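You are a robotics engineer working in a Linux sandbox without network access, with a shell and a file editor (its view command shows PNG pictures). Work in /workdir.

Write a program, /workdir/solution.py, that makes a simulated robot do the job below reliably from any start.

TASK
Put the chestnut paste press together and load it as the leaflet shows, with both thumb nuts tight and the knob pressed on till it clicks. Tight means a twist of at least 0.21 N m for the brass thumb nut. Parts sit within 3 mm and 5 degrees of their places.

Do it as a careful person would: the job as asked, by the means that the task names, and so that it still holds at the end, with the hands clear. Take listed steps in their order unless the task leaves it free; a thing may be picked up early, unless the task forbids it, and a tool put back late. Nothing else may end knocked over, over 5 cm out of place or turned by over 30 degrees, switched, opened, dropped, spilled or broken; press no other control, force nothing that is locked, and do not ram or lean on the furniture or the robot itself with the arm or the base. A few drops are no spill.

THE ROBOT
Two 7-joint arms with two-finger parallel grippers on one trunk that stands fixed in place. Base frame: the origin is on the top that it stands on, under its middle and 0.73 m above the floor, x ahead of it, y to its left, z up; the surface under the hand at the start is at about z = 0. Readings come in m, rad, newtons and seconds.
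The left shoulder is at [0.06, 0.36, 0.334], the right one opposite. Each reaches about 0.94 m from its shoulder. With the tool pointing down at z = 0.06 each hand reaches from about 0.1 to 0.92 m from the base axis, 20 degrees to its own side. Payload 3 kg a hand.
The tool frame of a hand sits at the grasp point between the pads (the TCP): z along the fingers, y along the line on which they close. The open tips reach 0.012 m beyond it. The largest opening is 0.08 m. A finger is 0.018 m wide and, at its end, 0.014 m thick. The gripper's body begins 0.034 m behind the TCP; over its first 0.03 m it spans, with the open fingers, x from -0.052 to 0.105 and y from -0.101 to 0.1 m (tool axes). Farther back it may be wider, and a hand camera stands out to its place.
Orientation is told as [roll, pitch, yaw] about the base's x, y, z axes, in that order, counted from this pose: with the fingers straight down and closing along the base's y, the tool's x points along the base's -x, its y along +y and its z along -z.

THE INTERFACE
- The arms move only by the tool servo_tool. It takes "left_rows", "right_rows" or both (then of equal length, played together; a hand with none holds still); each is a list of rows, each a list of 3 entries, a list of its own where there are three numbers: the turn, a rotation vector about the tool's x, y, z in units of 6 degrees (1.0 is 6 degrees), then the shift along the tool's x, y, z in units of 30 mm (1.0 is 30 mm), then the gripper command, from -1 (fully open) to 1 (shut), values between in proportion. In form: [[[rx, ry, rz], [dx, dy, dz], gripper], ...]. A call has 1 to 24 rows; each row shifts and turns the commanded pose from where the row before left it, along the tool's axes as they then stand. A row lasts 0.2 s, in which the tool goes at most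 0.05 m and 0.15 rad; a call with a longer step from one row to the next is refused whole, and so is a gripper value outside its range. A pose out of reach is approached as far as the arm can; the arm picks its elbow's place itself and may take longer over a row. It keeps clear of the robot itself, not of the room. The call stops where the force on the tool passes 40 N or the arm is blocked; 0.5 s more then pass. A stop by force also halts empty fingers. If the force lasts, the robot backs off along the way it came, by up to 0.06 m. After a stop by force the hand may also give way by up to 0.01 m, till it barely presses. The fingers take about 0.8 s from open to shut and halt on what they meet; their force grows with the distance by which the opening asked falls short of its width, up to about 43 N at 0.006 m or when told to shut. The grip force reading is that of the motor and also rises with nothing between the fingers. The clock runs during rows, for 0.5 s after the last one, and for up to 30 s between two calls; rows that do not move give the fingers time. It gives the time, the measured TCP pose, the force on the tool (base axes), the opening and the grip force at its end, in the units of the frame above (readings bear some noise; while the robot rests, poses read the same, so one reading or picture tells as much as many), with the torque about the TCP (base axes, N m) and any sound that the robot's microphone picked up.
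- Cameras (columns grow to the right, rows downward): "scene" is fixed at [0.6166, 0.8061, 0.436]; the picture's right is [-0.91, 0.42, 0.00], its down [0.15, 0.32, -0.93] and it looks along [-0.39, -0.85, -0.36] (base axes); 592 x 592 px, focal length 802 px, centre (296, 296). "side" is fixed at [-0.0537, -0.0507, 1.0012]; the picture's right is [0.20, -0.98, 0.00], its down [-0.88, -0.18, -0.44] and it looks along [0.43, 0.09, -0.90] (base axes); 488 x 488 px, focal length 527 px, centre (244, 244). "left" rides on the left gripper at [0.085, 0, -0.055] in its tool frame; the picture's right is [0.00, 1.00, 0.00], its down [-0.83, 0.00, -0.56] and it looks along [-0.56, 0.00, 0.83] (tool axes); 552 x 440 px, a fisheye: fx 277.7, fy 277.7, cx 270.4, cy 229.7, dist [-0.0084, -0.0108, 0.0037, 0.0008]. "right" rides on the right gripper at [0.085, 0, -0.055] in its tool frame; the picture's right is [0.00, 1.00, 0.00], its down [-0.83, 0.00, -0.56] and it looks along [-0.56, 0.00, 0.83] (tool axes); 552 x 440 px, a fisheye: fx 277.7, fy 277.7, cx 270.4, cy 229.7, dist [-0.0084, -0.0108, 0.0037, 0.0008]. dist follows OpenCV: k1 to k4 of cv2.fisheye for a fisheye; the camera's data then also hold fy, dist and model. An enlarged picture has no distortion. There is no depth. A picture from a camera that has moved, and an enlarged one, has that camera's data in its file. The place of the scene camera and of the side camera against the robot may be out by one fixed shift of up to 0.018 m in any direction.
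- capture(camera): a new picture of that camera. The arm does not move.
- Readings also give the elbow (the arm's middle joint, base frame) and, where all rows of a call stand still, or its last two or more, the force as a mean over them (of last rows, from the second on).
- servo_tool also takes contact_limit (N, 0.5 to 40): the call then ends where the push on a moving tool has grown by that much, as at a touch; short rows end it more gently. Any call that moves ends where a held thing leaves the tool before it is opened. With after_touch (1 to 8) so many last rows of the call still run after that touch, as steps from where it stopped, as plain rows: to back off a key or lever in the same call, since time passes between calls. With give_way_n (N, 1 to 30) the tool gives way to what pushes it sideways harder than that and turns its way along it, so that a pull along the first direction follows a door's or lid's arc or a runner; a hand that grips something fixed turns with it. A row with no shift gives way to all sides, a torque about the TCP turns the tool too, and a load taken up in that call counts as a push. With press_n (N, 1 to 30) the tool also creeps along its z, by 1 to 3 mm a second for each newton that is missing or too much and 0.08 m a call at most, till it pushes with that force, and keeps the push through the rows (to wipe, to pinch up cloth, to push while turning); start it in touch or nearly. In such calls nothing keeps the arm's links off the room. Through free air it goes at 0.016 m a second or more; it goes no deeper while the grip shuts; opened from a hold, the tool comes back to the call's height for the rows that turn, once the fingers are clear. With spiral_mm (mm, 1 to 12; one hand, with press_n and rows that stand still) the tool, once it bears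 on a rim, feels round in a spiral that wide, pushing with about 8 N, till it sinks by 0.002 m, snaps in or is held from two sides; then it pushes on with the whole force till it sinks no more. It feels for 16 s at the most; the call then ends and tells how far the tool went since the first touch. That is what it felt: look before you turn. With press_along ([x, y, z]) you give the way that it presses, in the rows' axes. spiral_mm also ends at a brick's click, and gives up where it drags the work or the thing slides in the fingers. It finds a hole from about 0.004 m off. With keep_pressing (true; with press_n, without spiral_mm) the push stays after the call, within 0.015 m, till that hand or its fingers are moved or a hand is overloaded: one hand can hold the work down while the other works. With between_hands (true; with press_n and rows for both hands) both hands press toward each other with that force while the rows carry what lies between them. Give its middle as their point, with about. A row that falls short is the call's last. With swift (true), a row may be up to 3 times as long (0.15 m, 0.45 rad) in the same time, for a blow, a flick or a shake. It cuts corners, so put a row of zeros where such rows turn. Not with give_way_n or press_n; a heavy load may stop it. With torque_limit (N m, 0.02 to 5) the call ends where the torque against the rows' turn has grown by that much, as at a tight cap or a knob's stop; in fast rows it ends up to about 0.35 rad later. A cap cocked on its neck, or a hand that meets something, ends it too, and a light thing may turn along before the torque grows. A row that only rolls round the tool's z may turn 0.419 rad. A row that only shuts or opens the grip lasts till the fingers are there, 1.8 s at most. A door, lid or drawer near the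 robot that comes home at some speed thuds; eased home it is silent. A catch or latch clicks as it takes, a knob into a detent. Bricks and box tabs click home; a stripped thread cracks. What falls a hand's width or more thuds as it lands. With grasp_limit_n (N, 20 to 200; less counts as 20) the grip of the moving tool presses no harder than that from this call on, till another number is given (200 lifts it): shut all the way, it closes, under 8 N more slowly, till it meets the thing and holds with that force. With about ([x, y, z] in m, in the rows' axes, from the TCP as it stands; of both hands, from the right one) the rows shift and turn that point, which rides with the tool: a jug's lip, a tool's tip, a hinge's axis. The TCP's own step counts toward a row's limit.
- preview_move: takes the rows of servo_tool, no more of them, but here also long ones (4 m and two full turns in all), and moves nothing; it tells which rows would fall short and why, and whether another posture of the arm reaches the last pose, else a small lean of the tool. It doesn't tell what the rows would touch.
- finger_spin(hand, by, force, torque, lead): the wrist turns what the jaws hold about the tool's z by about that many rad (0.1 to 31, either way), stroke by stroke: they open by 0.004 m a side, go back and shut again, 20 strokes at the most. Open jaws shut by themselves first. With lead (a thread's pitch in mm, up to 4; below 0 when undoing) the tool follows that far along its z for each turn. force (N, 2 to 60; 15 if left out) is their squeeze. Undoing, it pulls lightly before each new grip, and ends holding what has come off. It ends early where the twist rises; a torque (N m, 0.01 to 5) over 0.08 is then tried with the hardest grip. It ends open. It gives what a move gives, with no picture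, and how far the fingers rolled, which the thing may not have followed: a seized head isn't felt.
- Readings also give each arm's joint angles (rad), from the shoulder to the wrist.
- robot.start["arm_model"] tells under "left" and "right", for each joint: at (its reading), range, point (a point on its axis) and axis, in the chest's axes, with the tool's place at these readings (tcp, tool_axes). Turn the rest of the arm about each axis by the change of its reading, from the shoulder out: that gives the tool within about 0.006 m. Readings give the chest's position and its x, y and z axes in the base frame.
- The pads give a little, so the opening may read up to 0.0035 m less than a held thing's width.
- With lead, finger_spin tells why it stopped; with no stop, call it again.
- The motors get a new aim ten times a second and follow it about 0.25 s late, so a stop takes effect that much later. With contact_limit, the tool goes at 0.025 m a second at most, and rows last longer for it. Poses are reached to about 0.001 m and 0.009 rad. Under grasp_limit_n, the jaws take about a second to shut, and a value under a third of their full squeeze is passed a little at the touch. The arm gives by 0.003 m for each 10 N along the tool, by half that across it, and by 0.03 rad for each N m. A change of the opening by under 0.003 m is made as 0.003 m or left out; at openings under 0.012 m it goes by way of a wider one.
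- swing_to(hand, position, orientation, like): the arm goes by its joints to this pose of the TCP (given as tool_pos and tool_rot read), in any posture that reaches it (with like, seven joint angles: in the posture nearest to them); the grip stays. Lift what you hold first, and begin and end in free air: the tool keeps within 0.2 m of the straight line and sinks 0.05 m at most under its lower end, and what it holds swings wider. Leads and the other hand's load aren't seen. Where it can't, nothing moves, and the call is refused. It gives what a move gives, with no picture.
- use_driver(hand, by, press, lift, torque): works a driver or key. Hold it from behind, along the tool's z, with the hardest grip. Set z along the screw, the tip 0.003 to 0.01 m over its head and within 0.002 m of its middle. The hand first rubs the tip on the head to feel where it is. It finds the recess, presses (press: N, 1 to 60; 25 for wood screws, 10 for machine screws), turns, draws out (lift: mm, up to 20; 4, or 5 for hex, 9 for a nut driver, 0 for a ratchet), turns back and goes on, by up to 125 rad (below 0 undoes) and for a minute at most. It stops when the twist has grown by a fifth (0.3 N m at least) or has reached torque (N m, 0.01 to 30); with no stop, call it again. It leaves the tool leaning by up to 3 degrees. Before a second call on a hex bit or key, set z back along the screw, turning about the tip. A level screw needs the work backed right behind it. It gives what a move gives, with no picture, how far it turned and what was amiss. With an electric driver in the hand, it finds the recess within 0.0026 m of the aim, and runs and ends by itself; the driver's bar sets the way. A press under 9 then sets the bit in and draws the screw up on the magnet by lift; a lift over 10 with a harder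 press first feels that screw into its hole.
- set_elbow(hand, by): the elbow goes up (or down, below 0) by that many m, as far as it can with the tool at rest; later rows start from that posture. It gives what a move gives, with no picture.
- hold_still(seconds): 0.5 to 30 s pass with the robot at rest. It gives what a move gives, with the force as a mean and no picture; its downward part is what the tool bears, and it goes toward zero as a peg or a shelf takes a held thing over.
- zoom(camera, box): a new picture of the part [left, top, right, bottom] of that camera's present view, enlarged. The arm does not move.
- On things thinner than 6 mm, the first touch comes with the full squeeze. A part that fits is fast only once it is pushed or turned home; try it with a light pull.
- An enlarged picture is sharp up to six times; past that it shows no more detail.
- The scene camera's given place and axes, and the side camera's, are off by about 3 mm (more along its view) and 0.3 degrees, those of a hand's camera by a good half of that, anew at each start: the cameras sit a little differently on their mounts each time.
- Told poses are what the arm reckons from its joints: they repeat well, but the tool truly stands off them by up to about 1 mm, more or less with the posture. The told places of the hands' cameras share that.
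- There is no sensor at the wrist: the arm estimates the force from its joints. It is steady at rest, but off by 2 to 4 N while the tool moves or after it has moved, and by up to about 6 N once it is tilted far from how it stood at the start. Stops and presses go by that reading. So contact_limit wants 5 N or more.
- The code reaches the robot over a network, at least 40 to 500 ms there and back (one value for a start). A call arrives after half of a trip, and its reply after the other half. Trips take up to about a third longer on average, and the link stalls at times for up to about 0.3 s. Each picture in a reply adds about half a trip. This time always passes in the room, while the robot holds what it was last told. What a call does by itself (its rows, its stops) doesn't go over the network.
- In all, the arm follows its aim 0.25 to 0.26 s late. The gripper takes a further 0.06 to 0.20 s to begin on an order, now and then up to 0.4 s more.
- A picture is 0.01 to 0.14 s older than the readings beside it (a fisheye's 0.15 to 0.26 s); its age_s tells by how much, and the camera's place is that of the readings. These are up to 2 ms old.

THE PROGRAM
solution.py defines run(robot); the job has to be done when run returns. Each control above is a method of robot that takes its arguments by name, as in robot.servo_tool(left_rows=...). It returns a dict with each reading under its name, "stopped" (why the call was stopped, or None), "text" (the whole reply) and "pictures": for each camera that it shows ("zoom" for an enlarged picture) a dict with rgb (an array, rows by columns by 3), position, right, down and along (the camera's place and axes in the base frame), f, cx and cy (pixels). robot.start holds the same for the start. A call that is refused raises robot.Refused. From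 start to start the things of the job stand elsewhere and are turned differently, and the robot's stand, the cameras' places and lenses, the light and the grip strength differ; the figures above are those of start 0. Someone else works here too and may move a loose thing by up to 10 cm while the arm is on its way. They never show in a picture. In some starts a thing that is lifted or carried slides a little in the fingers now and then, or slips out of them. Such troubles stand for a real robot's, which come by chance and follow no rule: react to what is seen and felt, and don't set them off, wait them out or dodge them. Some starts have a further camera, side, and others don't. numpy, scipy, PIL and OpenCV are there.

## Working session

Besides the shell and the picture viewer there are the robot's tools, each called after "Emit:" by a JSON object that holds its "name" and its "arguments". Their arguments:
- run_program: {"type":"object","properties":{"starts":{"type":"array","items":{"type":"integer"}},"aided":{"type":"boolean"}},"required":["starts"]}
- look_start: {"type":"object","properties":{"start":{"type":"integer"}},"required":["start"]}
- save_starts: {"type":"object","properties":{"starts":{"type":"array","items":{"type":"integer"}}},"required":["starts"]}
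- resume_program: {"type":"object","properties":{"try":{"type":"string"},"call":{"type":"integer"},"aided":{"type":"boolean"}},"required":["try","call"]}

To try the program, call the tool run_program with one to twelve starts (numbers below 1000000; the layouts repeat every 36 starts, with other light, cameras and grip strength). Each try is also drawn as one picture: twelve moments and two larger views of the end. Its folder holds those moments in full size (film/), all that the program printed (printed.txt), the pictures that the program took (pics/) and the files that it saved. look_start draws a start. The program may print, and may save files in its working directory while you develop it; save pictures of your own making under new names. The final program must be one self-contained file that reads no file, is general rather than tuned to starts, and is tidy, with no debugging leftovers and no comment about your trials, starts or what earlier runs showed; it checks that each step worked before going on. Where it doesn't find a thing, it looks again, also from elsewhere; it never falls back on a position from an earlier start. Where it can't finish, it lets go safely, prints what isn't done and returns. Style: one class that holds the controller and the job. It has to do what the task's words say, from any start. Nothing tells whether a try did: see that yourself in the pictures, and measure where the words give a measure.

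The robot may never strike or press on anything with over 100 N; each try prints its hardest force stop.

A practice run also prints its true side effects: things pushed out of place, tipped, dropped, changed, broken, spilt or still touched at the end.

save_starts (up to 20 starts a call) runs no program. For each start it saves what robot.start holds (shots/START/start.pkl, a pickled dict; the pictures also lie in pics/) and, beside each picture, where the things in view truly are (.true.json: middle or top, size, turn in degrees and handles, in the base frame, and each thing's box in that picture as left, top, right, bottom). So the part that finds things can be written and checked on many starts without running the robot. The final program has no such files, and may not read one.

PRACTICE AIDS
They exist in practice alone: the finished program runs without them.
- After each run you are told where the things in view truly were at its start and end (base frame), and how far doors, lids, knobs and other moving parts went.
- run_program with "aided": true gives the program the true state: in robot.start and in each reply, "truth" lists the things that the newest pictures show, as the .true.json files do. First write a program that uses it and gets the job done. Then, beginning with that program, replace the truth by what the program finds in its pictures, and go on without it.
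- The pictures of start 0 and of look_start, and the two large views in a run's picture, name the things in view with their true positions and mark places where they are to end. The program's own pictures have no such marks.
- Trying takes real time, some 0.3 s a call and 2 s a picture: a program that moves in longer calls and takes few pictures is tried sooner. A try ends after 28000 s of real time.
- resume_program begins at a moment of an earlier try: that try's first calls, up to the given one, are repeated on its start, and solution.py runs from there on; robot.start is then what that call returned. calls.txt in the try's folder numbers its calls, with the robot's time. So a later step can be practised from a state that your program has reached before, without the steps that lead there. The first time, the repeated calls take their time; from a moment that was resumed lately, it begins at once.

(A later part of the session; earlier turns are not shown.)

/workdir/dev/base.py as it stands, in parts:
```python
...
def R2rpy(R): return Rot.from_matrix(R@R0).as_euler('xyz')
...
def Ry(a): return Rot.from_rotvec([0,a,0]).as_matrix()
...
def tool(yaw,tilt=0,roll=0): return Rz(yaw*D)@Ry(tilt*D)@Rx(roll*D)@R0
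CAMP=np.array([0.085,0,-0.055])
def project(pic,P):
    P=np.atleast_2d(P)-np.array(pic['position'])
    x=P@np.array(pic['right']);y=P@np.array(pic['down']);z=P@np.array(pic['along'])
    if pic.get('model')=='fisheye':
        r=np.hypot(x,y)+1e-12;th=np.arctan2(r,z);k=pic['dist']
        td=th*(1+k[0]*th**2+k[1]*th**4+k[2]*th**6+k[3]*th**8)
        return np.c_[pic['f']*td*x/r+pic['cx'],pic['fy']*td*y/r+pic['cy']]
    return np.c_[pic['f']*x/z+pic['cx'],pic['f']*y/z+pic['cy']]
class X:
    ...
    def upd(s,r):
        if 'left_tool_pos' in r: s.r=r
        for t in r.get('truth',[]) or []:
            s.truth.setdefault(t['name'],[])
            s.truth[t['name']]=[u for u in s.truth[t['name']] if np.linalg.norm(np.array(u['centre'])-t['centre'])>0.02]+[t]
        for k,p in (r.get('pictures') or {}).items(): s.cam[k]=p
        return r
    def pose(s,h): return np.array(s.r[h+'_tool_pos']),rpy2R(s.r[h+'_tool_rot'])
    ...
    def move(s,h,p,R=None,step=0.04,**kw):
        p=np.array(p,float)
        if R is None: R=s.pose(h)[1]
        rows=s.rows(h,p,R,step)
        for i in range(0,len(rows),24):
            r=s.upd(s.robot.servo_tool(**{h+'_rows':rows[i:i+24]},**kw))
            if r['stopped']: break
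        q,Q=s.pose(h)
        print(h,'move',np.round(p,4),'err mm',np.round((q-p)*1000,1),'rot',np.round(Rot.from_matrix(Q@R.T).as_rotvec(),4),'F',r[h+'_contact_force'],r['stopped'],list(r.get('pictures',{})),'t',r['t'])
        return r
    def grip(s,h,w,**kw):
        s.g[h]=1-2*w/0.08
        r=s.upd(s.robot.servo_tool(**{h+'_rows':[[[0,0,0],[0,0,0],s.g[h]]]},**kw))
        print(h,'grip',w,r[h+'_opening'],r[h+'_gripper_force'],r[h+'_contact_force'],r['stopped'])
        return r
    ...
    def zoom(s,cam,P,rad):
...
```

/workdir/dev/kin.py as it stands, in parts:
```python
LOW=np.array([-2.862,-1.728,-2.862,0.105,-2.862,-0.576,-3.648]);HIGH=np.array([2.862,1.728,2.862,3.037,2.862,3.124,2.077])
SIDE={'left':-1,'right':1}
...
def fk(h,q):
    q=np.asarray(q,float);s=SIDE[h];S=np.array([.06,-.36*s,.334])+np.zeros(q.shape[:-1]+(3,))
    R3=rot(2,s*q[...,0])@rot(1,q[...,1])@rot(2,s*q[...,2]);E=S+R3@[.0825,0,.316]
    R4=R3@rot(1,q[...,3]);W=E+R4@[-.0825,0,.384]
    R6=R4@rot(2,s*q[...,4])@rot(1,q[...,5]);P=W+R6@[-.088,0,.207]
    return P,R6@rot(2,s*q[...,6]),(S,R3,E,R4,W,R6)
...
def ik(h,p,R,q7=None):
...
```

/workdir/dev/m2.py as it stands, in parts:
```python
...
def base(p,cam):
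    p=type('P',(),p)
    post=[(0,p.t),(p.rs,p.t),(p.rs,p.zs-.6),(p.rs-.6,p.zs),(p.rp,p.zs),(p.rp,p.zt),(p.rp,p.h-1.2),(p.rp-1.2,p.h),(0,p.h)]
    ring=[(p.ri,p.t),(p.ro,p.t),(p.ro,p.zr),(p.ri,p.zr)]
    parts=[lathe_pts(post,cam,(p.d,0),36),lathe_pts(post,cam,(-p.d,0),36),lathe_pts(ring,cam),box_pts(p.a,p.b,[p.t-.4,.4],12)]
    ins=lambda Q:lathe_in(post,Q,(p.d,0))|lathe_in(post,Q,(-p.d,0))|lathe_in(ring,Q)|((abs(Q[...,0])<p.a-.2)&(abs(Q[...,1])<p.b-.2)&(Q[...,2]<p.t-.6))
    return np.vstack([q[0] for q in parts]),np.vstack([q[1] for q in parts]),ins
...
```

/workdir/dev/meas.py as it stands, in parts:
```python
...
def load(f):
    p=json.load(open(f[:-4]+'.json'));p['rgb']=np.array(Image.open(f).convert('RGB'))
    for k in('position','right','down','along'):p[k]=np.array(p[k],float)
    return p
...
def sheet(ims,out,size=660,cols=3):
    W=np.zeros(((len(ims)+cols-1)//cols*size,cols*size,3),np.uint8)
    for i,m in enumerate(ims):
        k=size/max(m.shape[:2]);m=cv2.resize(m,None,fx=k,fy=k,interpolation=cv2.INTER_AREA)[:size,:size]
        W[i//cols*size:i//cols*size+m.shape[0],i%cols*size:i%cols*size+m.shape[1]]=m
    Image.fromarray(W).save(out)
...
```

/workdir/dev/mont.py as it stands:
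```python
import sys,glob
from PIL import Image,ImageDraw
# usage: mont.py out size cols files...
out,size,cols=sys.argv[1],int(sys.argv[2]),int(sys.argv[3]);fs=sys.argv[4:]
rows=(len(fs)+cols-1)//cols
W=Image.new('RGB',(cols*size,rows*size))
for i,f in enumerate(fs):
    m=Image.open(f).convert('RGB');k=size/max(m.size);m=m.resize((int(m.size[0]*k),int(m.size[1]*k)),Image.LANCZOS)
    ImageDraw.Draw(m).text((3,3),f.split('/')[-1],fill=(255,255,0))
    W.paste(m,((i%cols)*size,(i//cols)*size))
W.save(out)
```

```bash
cd /workdir; d=$(ls -d runs/* | tail -1); cat $d/printed.txt | cut -c1-700
```

```text
left move [0.42 0.45 0.4 ] err mm [ 0.4  1.  -0.5] rot [-0.004  0.     0.   ] F [-1.4, -0.3, -0.6] None [] t 1.8
right move [ 0.4  -0.25  0.2 ] err mm [ 0.  -0.4 -0.1] rot [ 0.004 -0.003  0.001] F [-0.9, 1.1, 0.1] None [] t 4.3
[0. 0. 0.] (0, 0, 0) 1 -> [-0.1  0.   0. ] [-1.502  2.597 -1.   ] [-0.9, 1.2, 0.2] 5.5
[0. 0. 0.] (0, 0, 0) 1 -> [0. 0. 0.] [-1.502  2.597 -1.   ] [-1.2, 1.1, 0.2] 6.6
[0. 0. 0.] (0, 0, 0) 1 -> [0. 0. 0.] [-1.502  2.597 -1.   ] [-0.9, 1.0, 0.2] 7.8
[0. 0. 0.] (0, 0, 0) 10 -> [0. 0. 0.] [-1.502  2.597 -1.   ] [-1.1, 1.1, 0.2] 10.7
[0.3 0.  0. ] (0, 0, 0) 1 -> [0. 0. 0.] [-1.502  2.597 -1.   ] [-1.1, 1.1, 0.1] 11.9
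[0.3 0.  0. ] (0, 0, 0) 1 -> [0. 0. 0.] [-1.502  2.597 -1.   ] [-1.1, 1.1, 0.1] 13.0
[0.3 0.  0. ] (0, 0, 0) 1 -> [ 0.5 -0.1  0. ] [-1.502  2.597 -1.   ] [-1.5, 0.8, -0.3] 14.1
[0.3 0.  0. ] (0, 0, 0) 1 -> [ 1.2  0.3 -0.1] [-1.502  2.597 -1.   ] [-1.8, 0.7, -0.3] 15.2
[0.3 0.  0. ] (0, 0, 0) 1 -> [1.2 0.3 0. ] [-1.502  2.597 -1.   ] [-1.7, 0.8, -0.4] 16.4
[0.3 0.  0. ] (0, 0, 0) 1 -> [ 2.2 -0.3  0. ] [-1.502  2.597 -1.   ] [-1.5, 0.4, -0.5] 17.6
[-0.3  0.   0. ] (0, 0, 0) 1 -> [ 2.2 -0.2  0. ] [-1.502  2.597 -1.   ] [-1.5, 0.4, -0.4] 18.7
[-0.3  0.   0. ] (0, 0, 0) 1 -> [ 1.2  0.2 -0.2] [-1.502  2.597 -1.   ] [-1.6, 0.6, -0.1] 19.9
[-0.3  0.   0. ] (0, 0, 0) 1 -> [ 1.2  0.2 -0.2] [-1.502  2.597 -1.   ] [-1.6, 0.5, -0.3] 21.1
[-0.3  0.   0. ] (0, 0, 0) 1 -> [ 1.2  0.2 -0.2] [-1.502  2.597 -1.   ] [-1.7, 0.4, -0.4] 22.3
[-0.3  0.   0. ] (0, 0, 0) 1 -> [ 0.3  0.5 -0.1] [-1.502  2.597 -1.   ] [-1.4, 0.0, -0.4] 23.5
[-0.3  0.   0. ] (0, 0, 0) 1 -> [ 0.3  0.5 -0.1] [-1.502  2.597 -1.   ] [-1.2, 0.0, -0.4] 24.7
[0. 1. 0.] (0, 0, 0) 1 -> [-0.7  1.2  0. ] [-1.502  2.597 -1.   ] [-1.1, 0.1, -0.6] 25.9
[0. 1. 0.] (0, 0, 0) 1 -> [-0.3  1.9 -0.2] [-1.502  2.597 -1.   ] [-1.2, -0.3, -0.2] 27.1
[0. 1. 0.] (0, 0, 0) 1 -> [-0.5  3.8  0. ] [-1.502  2.597 -1.   ] [-1.1, -0.5, -0.8] 28.2
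[0. 1. 0.] (0, 0, 0) 1 -> [-0.1  4.2  0. ] [-1.502  2.597 -1.   ] [-1.2, -0.5, -0.5] 29.3
[ 0. -1.  0.] (0, 0, 0) 1 -> [-0.4  3.7  0. ] [-1.502  2.597 -1.   ] [-1.1, 0.2, -0.3] 30.4
[ 0. -1.  0.] (0, 0, 0) 1 -> [ 0.2  2.3 -0.1] [-1.502  2.597 -1.   ] [-0.9, 0.2, -0.6] 31.6
[ 0. -1.  0.] (0, 0, 0) 1 -> [-0.1  1.4  0.1] [-1.502  2.597 -1.   ] [-1.5, 0.6, -0.7] 32.8
[ 0. -1.  0.] (0, 0, 0) 1 -> [ 0.3  0.1 -0.1] [-1.502  2.597 -1.   ] [-1.7, 0.1, -0.3] 33.9
[0. 0. 0.] (0.003, 0, 0) 1 -> [ 0.3  0.2 -0.1] [-1.502  2.597 -1.   ] [-1.7, 0.0, -0.3] 35.0
[0. 0. 0.] (0.003, 0, 0) 1 -> [ 0.3  0.2 -0.1] [-1.502  2.597 -1.   ] [-1.6, 0.1, -0.4] 36.2
[0. 0. 0.] (0.003, 0, 0) 1 -> [ 0.3  0.4 -0.2] [-12.891  -1.682  -1.03 ] [-1.5, -0.2, -0.4] 37.3
[0. 0. 0.] (0.003, 0, 0) 1 -> [ 0.2  0.4 -0.2] [-12.891  -1.682  -1.03 ] [-1.4, -0.2, -0.5] 38.4
[0. 0. 0.] (-0.003, 0, 0) 1 -> [ 0.2  0.4 -0.2] [-12.891  -1.682  -1.03 ] [-1.3, -0.2, -0.6] 39.6
[0. 0. 0.] (-0.003, 0, 0) 1 -> [ 0.2  0.4 -0.2] [-12.891  -1.682  -1.03 ] [-1.4, -0.3, -0.5] 40.7
[0. 0. 0.] (-0.003, 0, 0) 1 -> [ 0.3  0.2 -0.2] [-1.502  2.597 -1.   ] [-1.6, -0.7, -0.7] 41.9
[0. 0. 0.] (-0.003, 0, 0) 1 -> [ 0.3  0.2 -0.2] [-1.502  2.597 -1.   ] [-1.7, -0.7, -0.8] 43.0
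[ 0.  0. -2.] (0, 0, 0) 10 -> [  0.    0.2 -19.6] [-1.502  2.597 -1.   ] [-1.8, -1.9, -0.3] 46.0
[ 0.  0. -2.] (0, 0, 0) 10 -> [ -0.2   0.5 -39.6] [-1.502  2.597 -1.   ] [-1.5, -0.7, -0.2] 48.9
[ 0.  0. -2.] (0, 0, 0) 10 -> [  0.2   0.3 -59.7] [-1.502  2.597 -1.   ] [-0.2, 0.2, 0.6] 51.8
[0. 0. 2.] (0, 0, 0) 10 -> [  0.    0.2 -39.5] [-1.502  2.597 -1.   ] [-0.7, -1.5, 0.6] 54.9
[0. 0. 2.] (0, 0, 0) 10 -> [ -0.5   0.5 -19.4] [-0.501  0.866 -1.   ] [-1.0, -1.6, -0.4] 57.8
[0. 0. 2.] (0, 0, 0) 10 -> [-0.2  0.2  0.4] [-1.502  2.597 -1.   ] [-1.0, 0.2, -0.2] 60.7
{'stopped': None, 'text': 'right hand would fall short: row 4, 5, 6 (row 4: joint 4 at its end (1 is at the shoulder); short by 0.031 m and 0.0 rad; no clear posture reaches the last pose from here; it does with the tool turned by [-0.244, 0.07, 0.0] rad about the base axes)', 'right hand would fall short': 'row 4, 5, 6 (row 4: joint 4 at its end (1 is at the shoulder); short by 0.031 m and 0.0 rad; no clear posture reaches the last pose from here; it does with the tool turned by [-0.244, 0.07, 0.0] rad about the base axes)', 'truth': [{'name': 'press base', 'centre': [0.181, 0.006, 0.089], 'size': [0.19, 0.11, 0.178], 'yaw': 140.0, 'tilt': 0, 'foot_top_z': [0.0, 0.178]}, {'name': 'catch cup
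{'stopped': None, 'text': 'every row is in reach', 'every row is in reach': '', 'truth': [{'name': 'press base', 'centre': [0.181, 0.006, 0.089], 'size': [0.19, 0.11, 0.178], 'yaw': 140.0, 'tilt': 0, 'foot_top_z': [0.0, 0.178]}, {'name': 'catch cup', 'centre': [0.152, -0.158, 0.01], 'size': [0.054, 0.053, 0.021], 'yaw': -56.0, 'tilt': 0, 'foot_top_z': [0.0, 0.021]}, {'name': 'barrel shelf', 'centre': [0.269, 0.281, 0.019], 'size': [0.156, 0.056, 0.008], 'yaw': -13.0, 'tilt': 0, 'foot_top_z': [0.015, 0.023]}, {'name': 'perforated die', 'centre': [0.302, 0.167, 0.015], 'size': [0.054, 0.054, 0.03], 'yaw': 177.0, 'tilt': 0, 'foot_top_z': [0.0, 0.03]}, {'name': 'red seal ring', 'centre': [0.314,
[0.27, -0.36, 0.16] 0 none
[0.27, -0.36, 0.16] 90 none
[0.2, -0.26, 0.2] 0 none
[0.2, -0.26, 0.2] 90 none
[0.08, -0.2, 0.2] 0 none
[0.08, -0.2, 0.2] 90 none
```

```bash
cd /workdir; cat > dev/e5.py <<'EOF'
def run(robot):
    x=X(robot);h='right'
    np.set_printoptions(precision=3,suppress=True,linewidth=170)
    T=lambda n,i=0: np.array(x.truth[n][i]['centre'])
    x.move('left',[0.42,0.5,0.4],tool(0))
    def swing(P,R,q=None):
        if q is None:
            Q=ik(h,np.array(P),R);m=np.minimum(Q-LOW,HIGH-Q).min(1);Q=Q[m>.08]
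            q=Q[np.linalg.norm(Q-x.r[h+'_joint angles'],axis=1).argmin()]
        t=x.r['t']
        try:
            r=x.upd(robot.swing_to(hand=h,position=list(P),orientation=list(R2rpy(R)),like=list(q)));p,Q=x.pose(h)
            print('swing',P,q,'->',np.array(r[h+'_joint angles'])-q,(p-P)*1000,Rot.from_matrix(Q@R.T).as_rotvec()*1000,r['t']-t,r['stopped'],[l for l in r['text'].split('\n') if not l.startswith(('left_','right_','chest','t:'))])
        except robot.Refused as e: print(P,q,'refused',e)
    swing([.4,-.25,.3],tool(0));swing([.4,-.25,.29],tool(0));swing([.401,-.25,.29],tool(0));swing([.35,-.1,.3],tool(100))
    # ring
    P=T('red seal ring');swing([P[0],P[1],.1],tool(30));x.move(h,[P[0],P[1],.0135],tool(30))
    for w in(.058,.054,.051,.048,.045):x.grip(h,w)
    x.zoom(h,P,.04)
    x.move(h,[P[0],P[1],.04],tool(30));x.zoom(h,P+[0,0,.027],.04);x.move(h,[P[0],P[1],.0135],tool(30));x.grip(h,.08);x.move(h,[P[0],P[1],.25],tool(30))
    # paste
    P=T('chestnut paste roll');swing([P[0],P[1],.25],tool(90));x.move(h,[P[0],P[1],.038],tool(90))
    r=robot.hold_still(seconds=1);print(r[h+'_contact_force'])
    for w in(.046,.041,.0375,.0345):x.grip(h,w)
    x.move(h,[P[0],P[1],.07],tool(90));r=robot.hold_still(seconds=1);print(r[h+'_contact_force'],r[h+'_opening'],r[h+'_gripper_force']);x.zoom(h,P+[0,0,.03],.04);x.move(h,[P[0],P[1],.038],tool(90));x.grip(h,.08);x.move(h,[P[0],P[1],.1],tool(90));x.zoom(h,P,.03);x.move(h,[P[0],P[1],.28],tool(90))
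    # base
    b=T('press base');u=np.array([np.cos(140*D),np.sin(140*D),0]);P=b-.062*u;P[2]=.16
    swing(list(P+[0,0,.1]),tool(50));x.move(h,P,tool(50));r=robot.hold_still(seconds=1);print(r[h+'_contact_force'],r[h+'_wrist_torque'])
    x.grip(h,0);r=robot.hold_still(seconds=1);print(r[h+'_contact_force'],r[h+'_wrist_torque'])
    for dz in(.002,.005,.01,.02):
        x.move(h,P+[0,0,dz],tool(50));r=robot.hold_still(seconds=1);print(r[h+'_contact_force'],r[h+'_wrist_torque'])
    x.zoom('scene',b,.14)
    x.move(h,P+[.07,0.0,.02],tool(50),step=.01)
    x.move(h,P+[.07,0.0,.0],tool(50),step=.005)
    x.grip(h,.08);x.move(h,P+[.07,0,.1],tool(50))
    robot.capture(camera='side')
EOF
cat dev/base.py dev/kin.py dev/e5.py > solution.py
```

```text
(no output)
```

Emit:
{"name": "run_program", "arguments": {"starts": [0], "aided": true}}

```text
start 0: the program ran to its end; ended at 87 s after 52 calls; force stops 1, the hardest at 146 N; side effects: none; picture: runs/007_start0/film.png
truly, at the start (base frame, m): press base middle [0.181, 0.006, 0.089], turned 140.0 degrees; catch cup middle [0.152, -0.158, 0.01], turned -56.0 degrees; barrel shelf middle [0.269, 0.281, 0.019], turned -13.0 degrees; perforated die middle [0.302, 0.167, 0.015], turned 177.0 degrees; red seal ring middle [0.314, -0.142, 0.004], turned -94.0 degrees; clear barrel middle [0.398, 0.026, 0.025], turned 164.0 degrees; chestnut paste roll middle [0.417, 0.106, 0.018], turned 11.0 degrees; piston middle [0.206, -0.3, 0.043], turned 98.0 degrees; long sleeve middle [0.446, 0.323, 0.053], turned -121.0 degrees; long sleeve middle [0.418, 0.275, 0.053], turned -121.0 degrees; top bar middle [0.289, 0.365, 0.02], turned -13.0 degrees; guide bush middle [0.433, -0.175, 0.009], turned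 98.0 degrees; brass thumb nut middle [0.38, -0.273, 0.007], turned 87.0 degrees; brass thumb nut middle [0.425, -0.343, 0.007], turned -160.0 degrees; round knob middle [0.461, -0.23, 0.013], turned -99.0 degrees; press leaflet middle [0.595, 0.109, 0.133], turned -88.0 degrees
truly, at the end (base frame, m): press base middle [0.255, 0.001, 0.089], turned 144.0 degrees; catch cup middle [0.152, -0.158, 0.01], turned -56.0 degrees; barrel shelf middle [0.269, 0.281, 0.019], turned -13.0 degrees; perforated die middle [0.302, 0.167, 0.015], turned 177.0 degrees; red seal ring middle [0.313, -0.143, 0.004], turned -94.0 degrees; clear barrel middle [0.398, 0.026, 0.025], turned 164.0 degrees; chestnut paste roll middle [0.418, 0.106, 0.018], turned 11.0 degrees; piston middle [0.206, -0.3, 0.043], turned 98.0 degrees; long sleeve middle [0.446, 0.323, 0.053], turned -121.0 degrees; long sleeve middle [0.418, 0.275, 0.053], turned -121.0 degrees; top bar middle [0.289, 0.365, 0.02], turned -13.0 degrees; guide bush middle [0.433, -0.175, 0.009], turned 98.0 degrees; brass thumb nut middle [0.38, -0.273, 0.007], turned 87.0 degrees; brass thumb nut middle [0.425, -0.343, 0.007], turned -160.0 degrees; round knob middle [0.461, -0.23, 0.013], turned -99.0 degrees; paste board middle [0.406, -0.085, 0.002], turned -90.0 degrees
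.5  0. ] rot [0.003 0.002 0.   ] F [-4.1, 0.0, -0.2] None [] t 43.8
[-3.6, 0.2, -0.3] 0.0342 1.4
zoom right [172. 200. 365. 393.] (552, 552, 3) 660.7 282.2 79.1 [-0.002  0.565 -0.825] 2.38 times; it has an f, cx and cy of its own
right move [0.417 0.106 0.038] err mm [ 0.9  0.6 -0.2] rot [-0.004 -0.001  0.002] F [-2.2, -0.1, -0.6] None [] t 47.5
right grip 0.08 0.0795 0.2 [-2.1, -0.6, -0.3] None
right move [0.417 0.106 0.1  ] err mm [-0.7 -0.4  0.2] rot [0.003 0.002 0.   ] F [-1.5, -0.3, -0.7] None [] t 50.3
zoom right [217. 167. 321. 270.] (552, 552, 3) 1439.9 284.0 338.3 [-0.002  0.565 -0.825] 5.19 times; it has an f, cx and cy of its own
right move [0.417 0.106 0.28 ] err mm [ 0.1 -0.3  0.3] rot [0.003 0.002 0.   ] F [-1.3, -0.3, -0.7] None [] t 52.8
swing [np.float64(0.2284947554733766), np.float64(-0.03385283180056545), np.float64(0.26)] [ 0.578 -0.525  0.531  2.728  0.329  0.904 -0.032] -> [ 0.012  0.001 -0.011  0.    -0.01  -0.     0.011] [-0.195 -0.247  0.3  ] [-2.818 -0.241 -3.663] 2.4000000000000057 None ['stops so far: 1, the hardest at 146 N']
right move [ 0.229 -0.034  0.16 ] err mm [-0.3  0.4 -0.5] rot [0.003 0.    0.008] F [-2.2, -1.2, -0.5] None [] t 56.9
[-2.1, -1.3, -0.5] [0.13, -0.1, 0.05]
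right grip 0 0.0078 43.4 [0.6, -2.6, -0.7] None
[-0.3, -3.1, 0.0] [-0.07, -0.21, 0.11]
right move [ 0.229 -0.034  0.162] err mm [ 0.2 -0.3 -2.6] rot [ 0.     0.    -0.002] F [-1.2, -3.0, -7.4] None [] t 63.8
[0.5, -1.8, -12.9] [-0.14, -0.44, 0.03]
right move [ 0.229 -0.034  0.165] err mm [-1.7  0.9 -2.5] rot [-0.006 -0.008  0.   ] F [-4.2, 0.6, -19.5] None [] t 66.9
[-3.8, 0.3, -19.4] [-0.24, -0.41, -0.06]
right move [ 0.229 -0.034  0.17 ] err mm [ 0.6 -0.4 -0.7] rot [-0.012 -0.011  0.   ] F [-3.3, -1.6, -22.0] None [] t 70.0
[-3.0, -1.0, -22.2] [-0.61, -0.8, -0.06]
right move [ 0.229 -0.034  0.18 ] err mm [0.5 0.5 7. ] rot [ 0.008 -0.002 -0.007] F [-1.3, -2.2, -18.6] None [] t 73.1
[-1.6, -0.7, -22.5] [-0.59, -0.8, -0.11]
zoom scene [228. 181. 458. 411.] (592, 592, 3) 2060.4 175.1 295.7 [-0.395 -0.847 -0.356] 2.57 times; it has an f, cx and cy of its own
right move [ 0.298 -0.034  0.18 ] err mm [ 0.6 -0.1 -1.5] rot [0.018 0.021 0.003] F [0.2, -3.4, -17.6] None [] t 78.8
right move [ 0.298 -0.034  0.16 ] err mm [2.  0.6 4.3] rot [ 0.006  0.004 -0.004] F [5.5, -5.0, -9.9] None [] t 80.5
right grip 0.08 0.08 0.1 [-0.9, -0.3, -0.2] None
right move [ 0.298 -0.034  0.26 ] err mm [-3.7  0.8 -6.3] rot [ 0.001  0.004 -0.002] F [-0.6, -0.9, 0.7] None [] t 85.7
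```

```bash
cd /workdir; d=$(ls -d runs/* | tail -1); head -32 $d/printed.txt | grep -v zoom| cut -c1-260;  python3 dev/mont.py pics/a.png 400 3 $(ls $d/pics/*zoom.png) $(ls $d/pics/*side.png | tail -1)
```

```text
left move [0.42 0.5  0.4 ] err mm [-0.8  0.6  0.8] rot [-0.004  0.     0.   ] F [-2.1, -1.0, -1.2] None [] t 2.0
swing [0.4, -0.25, 0.3] [ 0.226 -0.563  0.085  2.703  0.054  1.     0.269] -> [-0.01  -0.002  0.011  0.002  0.005 -0.003 -0.009] [0.1 0.2 0. ] [ 0.01 -3.    7.  ] 2.5 None []
swing [0.4, -0.25, 0.29] [ 0.226 -0.548  0.086  2.72   0.055  0.969  0.269] -> [-0.011 -0.002  0.012  0.001  0.006 -0.002 -0.002] [-0.1  0.1  0.2] [-0.003 -3.    -2.   ] 1.2999999999999998 None []
swing [0.401, -0.25, 0.29] [ 0.227 -0.545  0.085  2.717  0.053  0.968  0.269] -> [-0.012 -0.003  0.013  0.002  0.006 -0.003 -0.004] [ 0.  -0.5  0.2] [-0.003 -3.    -2.   ] 1.1000000000000005 None []
swing [0.35, -0.1, 0.3] [ 0.628 -0.45   0.1    2.615  0.053  0.975 -1.057] -> [ 0.025  0.001 -0.025  0.001 -0.016 -0.003  0.01 ] [ 0.4 -0.2 -0.4] [-1.618 -2.32   3.673] 3.0 None []
swing [np.float64(0.314), np.float64(-0.142), 0.1] [ 0.484 -0.061  0.24   2.927  0.054  0.274  0.149] -> [-0.041  0.     0.043 -0.    -0.007 -0.002  0.006] [-0.1 -0.1 -0.4] [-2.597 -1.502  1.401] 2.6999999999999993 None []
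right move [ 0.314 -0.142  0.013] err mm [-0.3  0.3 -0.1] rot [0.004 0.006 0.003] F [-3.2, -0.8, 0.5] None [] t 14.1
right grip 0.058 0.0579 0.1 [-3.1, -0.7, 0.5] None
right grip 0.054 0.0541 0.0 [-3.0, -0.5, 0.4] None
right grip 0.051 0.051 0.5 [-3.1, -0.8, 0.9] None
right grip 0.048 0.0462 0.9 [-3.0, -1.0, 0.4] None
right grip 0.045 0.0438 2.7 [-2.9, -0.9, 0.7] None
right move [ 0.314 -0.142  0.04 ] err mm [-0.3 -0.4  0.4] rot [ 0.001 -0.005 -0.007] F [-1.8, -0.3, -0.2] None [] t 24.2
right move [ 0.314 -0.142  0.013] err mm [-0.4 -0.6  5.8] rot [-0.006  0.    -0.004] F [-1.9, -1.0, 0.4] stopped in row 1 (right hand): the force on the tool passed its limit at 146 N (the readings are from after the stop); the commanded pose is now the measur
right grip 0.08 0.08 0.2 [-2.6, -0.7, -0.2] None
right move [ 0.314 -0.142  0.25 ] err mm [ 0.9 -0.2 -0.5] rot [ 0.002  0.001 -0.004] F [0.1, 1.5, -0.3] None [] t 30.0
swing [np.float64(0.417), np.float64(0.106), 0.25] [ 0.509  0.223  0.426  2.024 -0.115  0.917 -0.575] -> [ 0.008  0.002 -0.007 -0.005  0.003  0.006 -0.003] [ 0.1  0.4 -0.5] [-3.002  3.998  1.198] 2.3999999999999986 None ['stops so far: 1, the hardest at 146 N'
right move [0.417 0.106 0.038] err mm [0.8 0.3 0.3] rot [ 0.    -0.007  0.   ] F [-2.6, 0.5, 0.4] None [] t 34.8
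[-2.6, 0.5, 0.3]
right grip 0.046 0.0461 0.1 [-2.6, 0.6, 0.3] None
right grip 0.041 0.041 0.1 [-2.6, 0.6, 0.3] None
right grip 0.0375 0.0381 0.0 [-2.7, 0.6, 0.2] None
right grip 0.0345 0.0342 1.0 [-2.5, 0.6, 0.4] stopped in row 1 (right hand): the held thing left the tool; the commanded pose is now the measured one
right move [0.417 0.106 0.07 ] err mm [-0.8 -0.5  0. ] rot [0.003 0.002 0.   ] F [-4.1, 0.0, -0.2] None [] t 43.8
[-3.6, 0.2, -0.3] 0.0342 1.4
right move [0.417 0.106 0.038] err mm [ 0.9  0.6 -0.2] rot [-0.004 -0.001  0.002] F [-2.2, -0.1, -0.6] None [] t 47.5
right grip 0.08 0.0795 0.2 [-2.1, -0.6, -0.3] None
right move [0.417 0.106 0.1  ] err mm [-0.7 -0.4  0.2] rot [0.003 0.002 0.   ] F [-1.5, -0.3, -0.7] None [] t 50.3
```

View /workdir/pics/a.png

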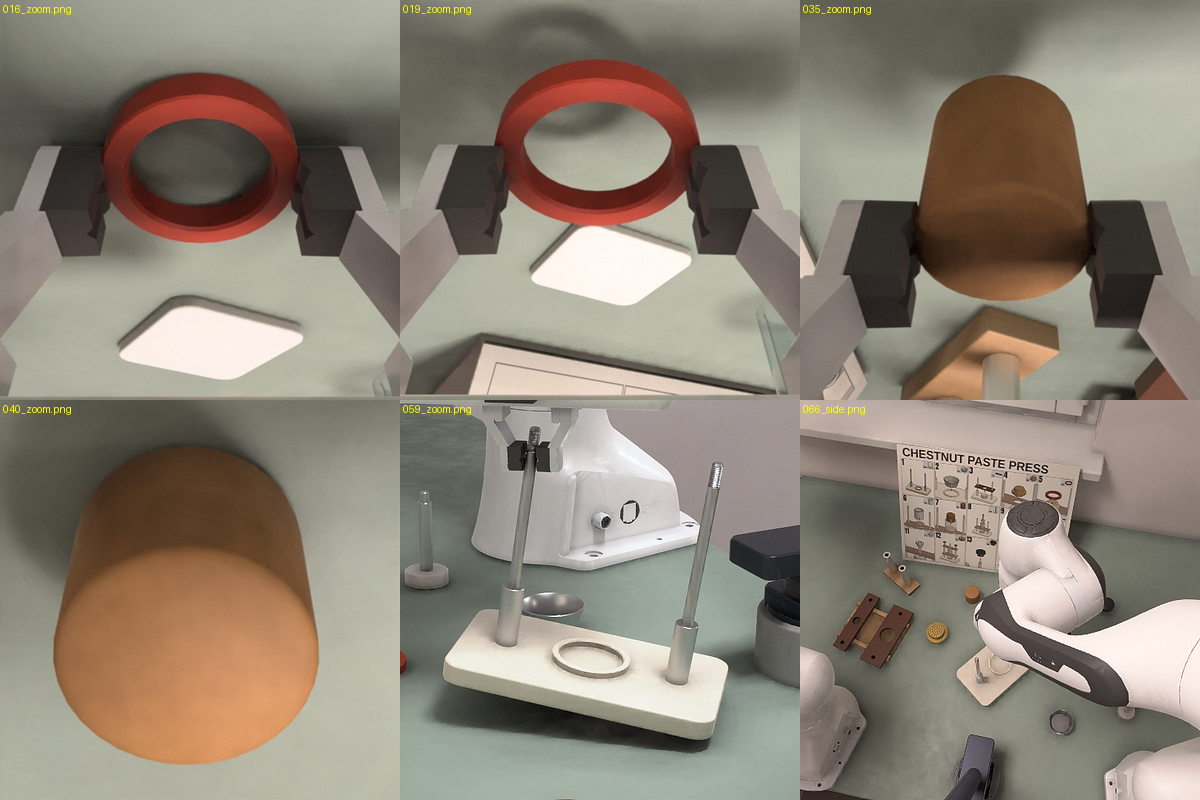

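```bash
cd /workdir/dev; cat > m3.py <<'EOF'
from meas import *
import itertools
a=lambda n:load(f'/workdir/runs/004_start0/pics/{n:03d}_zoom.png')
def drawbox(im,pic,p,R,lo,hi,col,k=2,Rl=np.eye(3),pl=np.zeros(3)):
    C=np.array(list(itertools.product(*zip(lo,hi))))/1000@Rl.T+pl
    u=project(pic,C@R.T+p)*k
    for i in range(8):
        for b in(1,2,4):
            if not i&b: cv2.line(im,tuple(u[i].astype(int)),tuple(u[i|b].astype(int)),col,1,cv2.LINE_AA)
ims=[]
for n,yaw in((5,-25),(11,65),(18,155)):
    pic=a(n);im=cv2.resize(pic['rgb'],None,fx=2,fy=2);p=np.array([.38,-.2,.08])+[-.0105,.002,.001];R=tool(yaw)
    drawbox(im,pic,p,R,(-22,-101,-65),(22,100,-34),(255,0,0))
    drawbox(im,pic,p,R,(-31,-101,-100),(31,100,-65),(255,0,0))
    drawbox(im,pic,p,R,(-52,-16,-78),(-28,16,-38),(0,255,0))
    drawbox(im,pic,p,R,(-13,-13,-26),(13,13,0),(0,255,255),Rl=Ry(-34.2*D),pl=CAMP)
    drawbox(im,pic,p,R,(-33,-90,-135),(33,-40,-105),(0,0,255))
    drawbox(im,pic,p,R,(-44,-44,-150),(44,44,-105),(255,0,255))
    drawbox(im,pic,p,R,(-9,40,-6),(9,54,12),(255,255,0))
    drawbox(im,pic,p,R,(-11,45,-34),(11,66,-6),(255,255,0))
    ims.append(im[380:,200:])
sheet(ims,'/workdir/pics/a.png',660)
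ims=[]
for s in(0,2,5,9,12,15):
    d=pickle.load(open(f'../shots/{s}/start.pkl','rb'));pic=d['pictures']['scene'];im=pic['rgb'].copy()
    for z in np.arange(0,.7,.05):
        for xx,col in((0,(255,0,0)),(-.1,(0,255,0))):
            cv2.circle(im,tuple(project(pic,[xx,0,z])[0].astype(int)),2,col,-1)
    t=np.linspace(0,6.3,60)
    for c,r,z in(((0,0),.05,0),((0,0),.05,.05),((.06,.36),.075,0),((.06,-.36),.075,0),((.06,.36),.06,.14),((.06,-.36),.06,.14)):
        for u in project(pic,np.c_[c[0]+r*np.cos(t),c[1]+r*np.sin(t),z+0*t]):cv2.circle(im,tuple(u.astype(int)),1,(255,255,0),-1)
    ims.append(im);print(s,pic['position'])
sheet(ims,'/workdir/pics/b.png',500)
EOF
python3 m3.py
```

```text
0 [0.6166 0.8061 0.436 ]
2 [ 0.4833 -0.8012  0.4342]
5 [0.368 0.617 0.498]
9 [ 0.286  -0.7325  0.3968]
12 [-0.0862  0.0153  0.8807]
15 [0.4942 0.6778 0.4911]
```

View /workdir/pics/a.png

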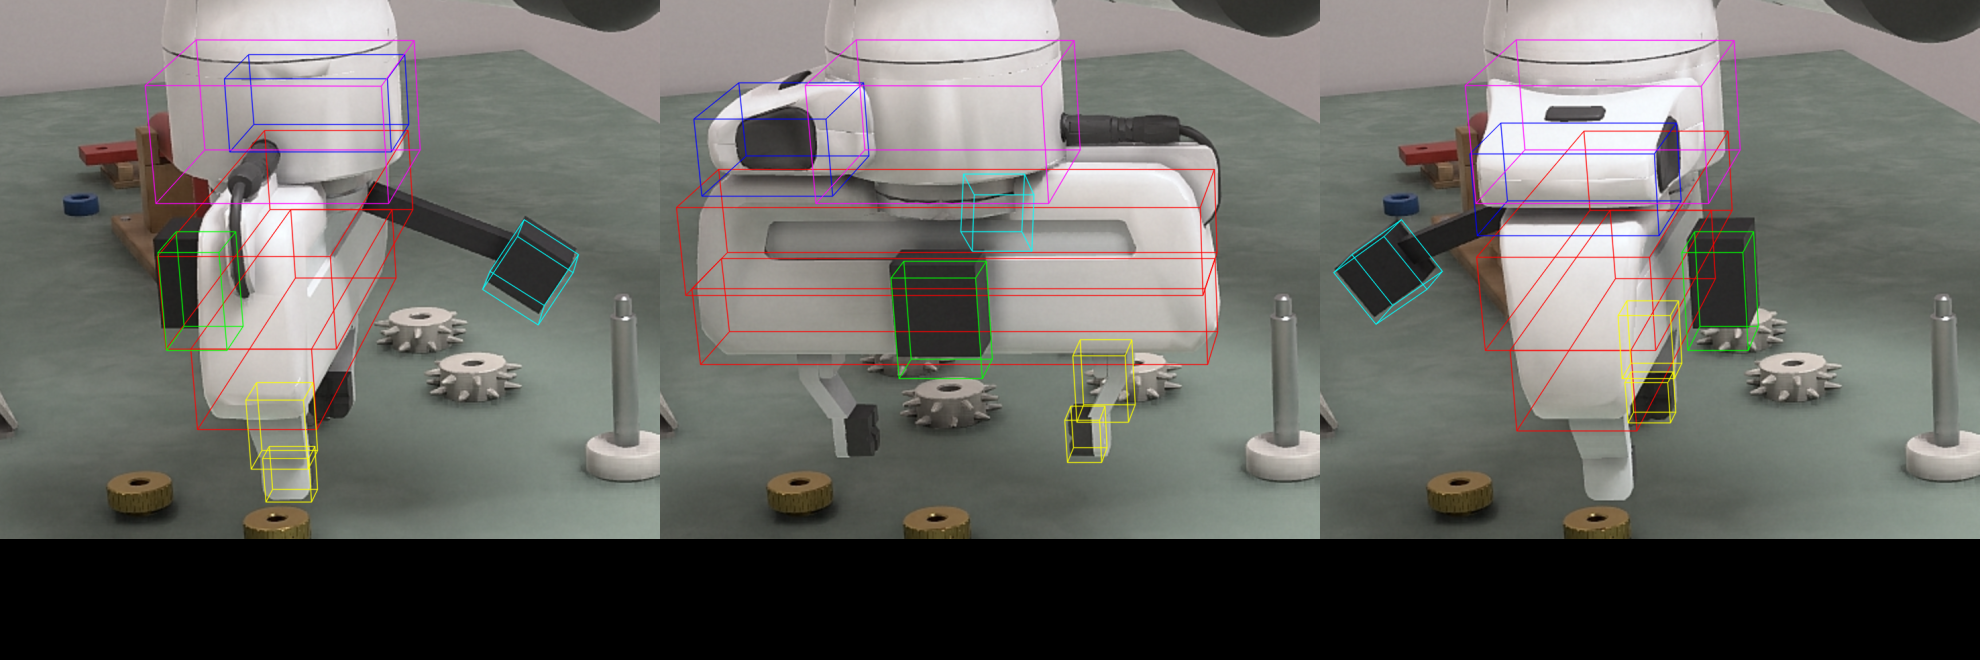

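View /workdir/pics/b.png

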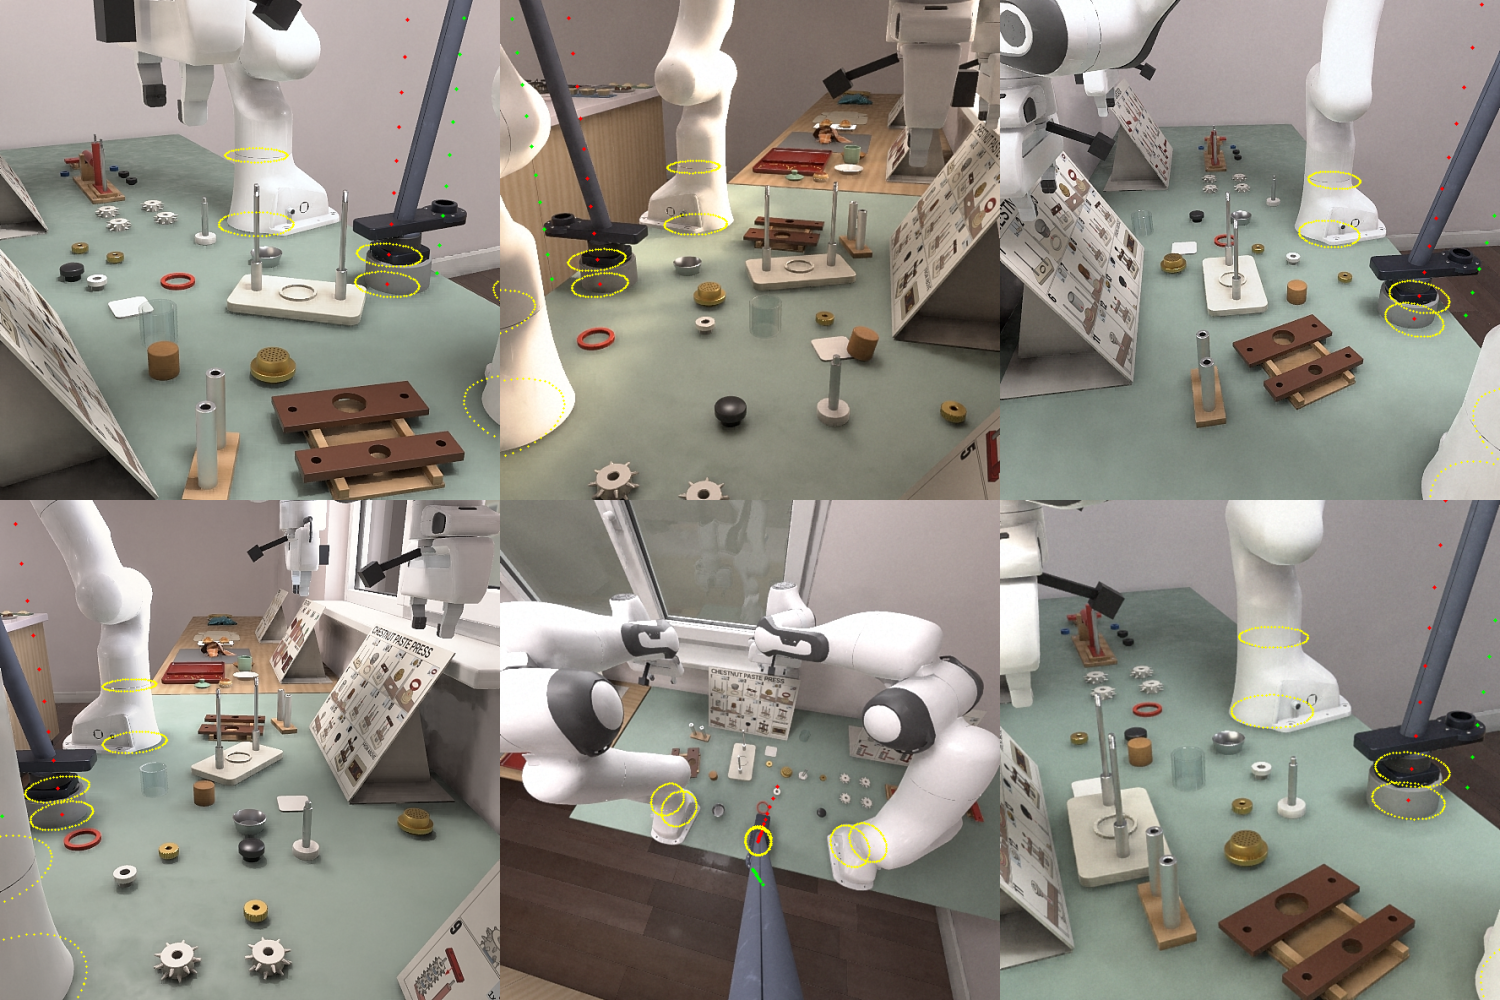

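```bash
cd /workdir
cat > dev/e6.py <<'EOF'
def run(robot):
    x=X(robot);out=[]
    def swing(h,P,R):
        Q=ik(h,np.array(P),R);m=np.minimum(Q-LOW,HIGH-Q).min(1);Q=Q[m>.08]
        q=Q[(np.abs(Q[:,2])+np.abs(Q[:,4])).argmin()]
        x.upd(robot.swing_to(hand=h,position=list(P),orientation=list(R2rpy(R)),like=list(q)))
    park={h:fk(h,[-1.0,-.5,0,2.3,0,1.34,0])[:2] for h in SIDE}
    for h in SIDE:
        p,R=x.pose(h);x.move(h,[min(p[0],.6),p[1],.4],R)
    swing('right',*park['right'])
    for h,cs in(('left',[(.22,.14),(.45,.18),(.36,.52)]),('right',[(.22,-.14),(.45,-.18),(.36,-.48)])):
        for i,c in enumerate(cs):
            R=tool(0,22);swing(h,np.r_[c,.45]-R@CAMP,R)
            out.append(('fish',h,robot.capture(camera=h)['pictures'][h],x.r))
            out.append(('zoom',h,robot.zoom(camera=h,box=[120,20,420,320])['pictures']['zoom'],x.r))
            if i==0:
                out.append(('open',h,robot.zoom(camera=h,box=[110,270,430,400])['pictures']['zoom'],x.r))
                x.grip(h,.02)
                out.append(('near',h,robot.zoom(camera=h,box=[200,275,340,400])['pictures']['zoom'],x.r))
                x.grip(h,.08)
        swing(h,*park[h])
    pickle.dump(out,open('views.pkl','wb'))
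EOF
cat dev/base.py dev/kin.py dev/e6.py | sed "s/^        print(h,/        0 and print(h,/" > solution.py
```

```text
(no output)
```

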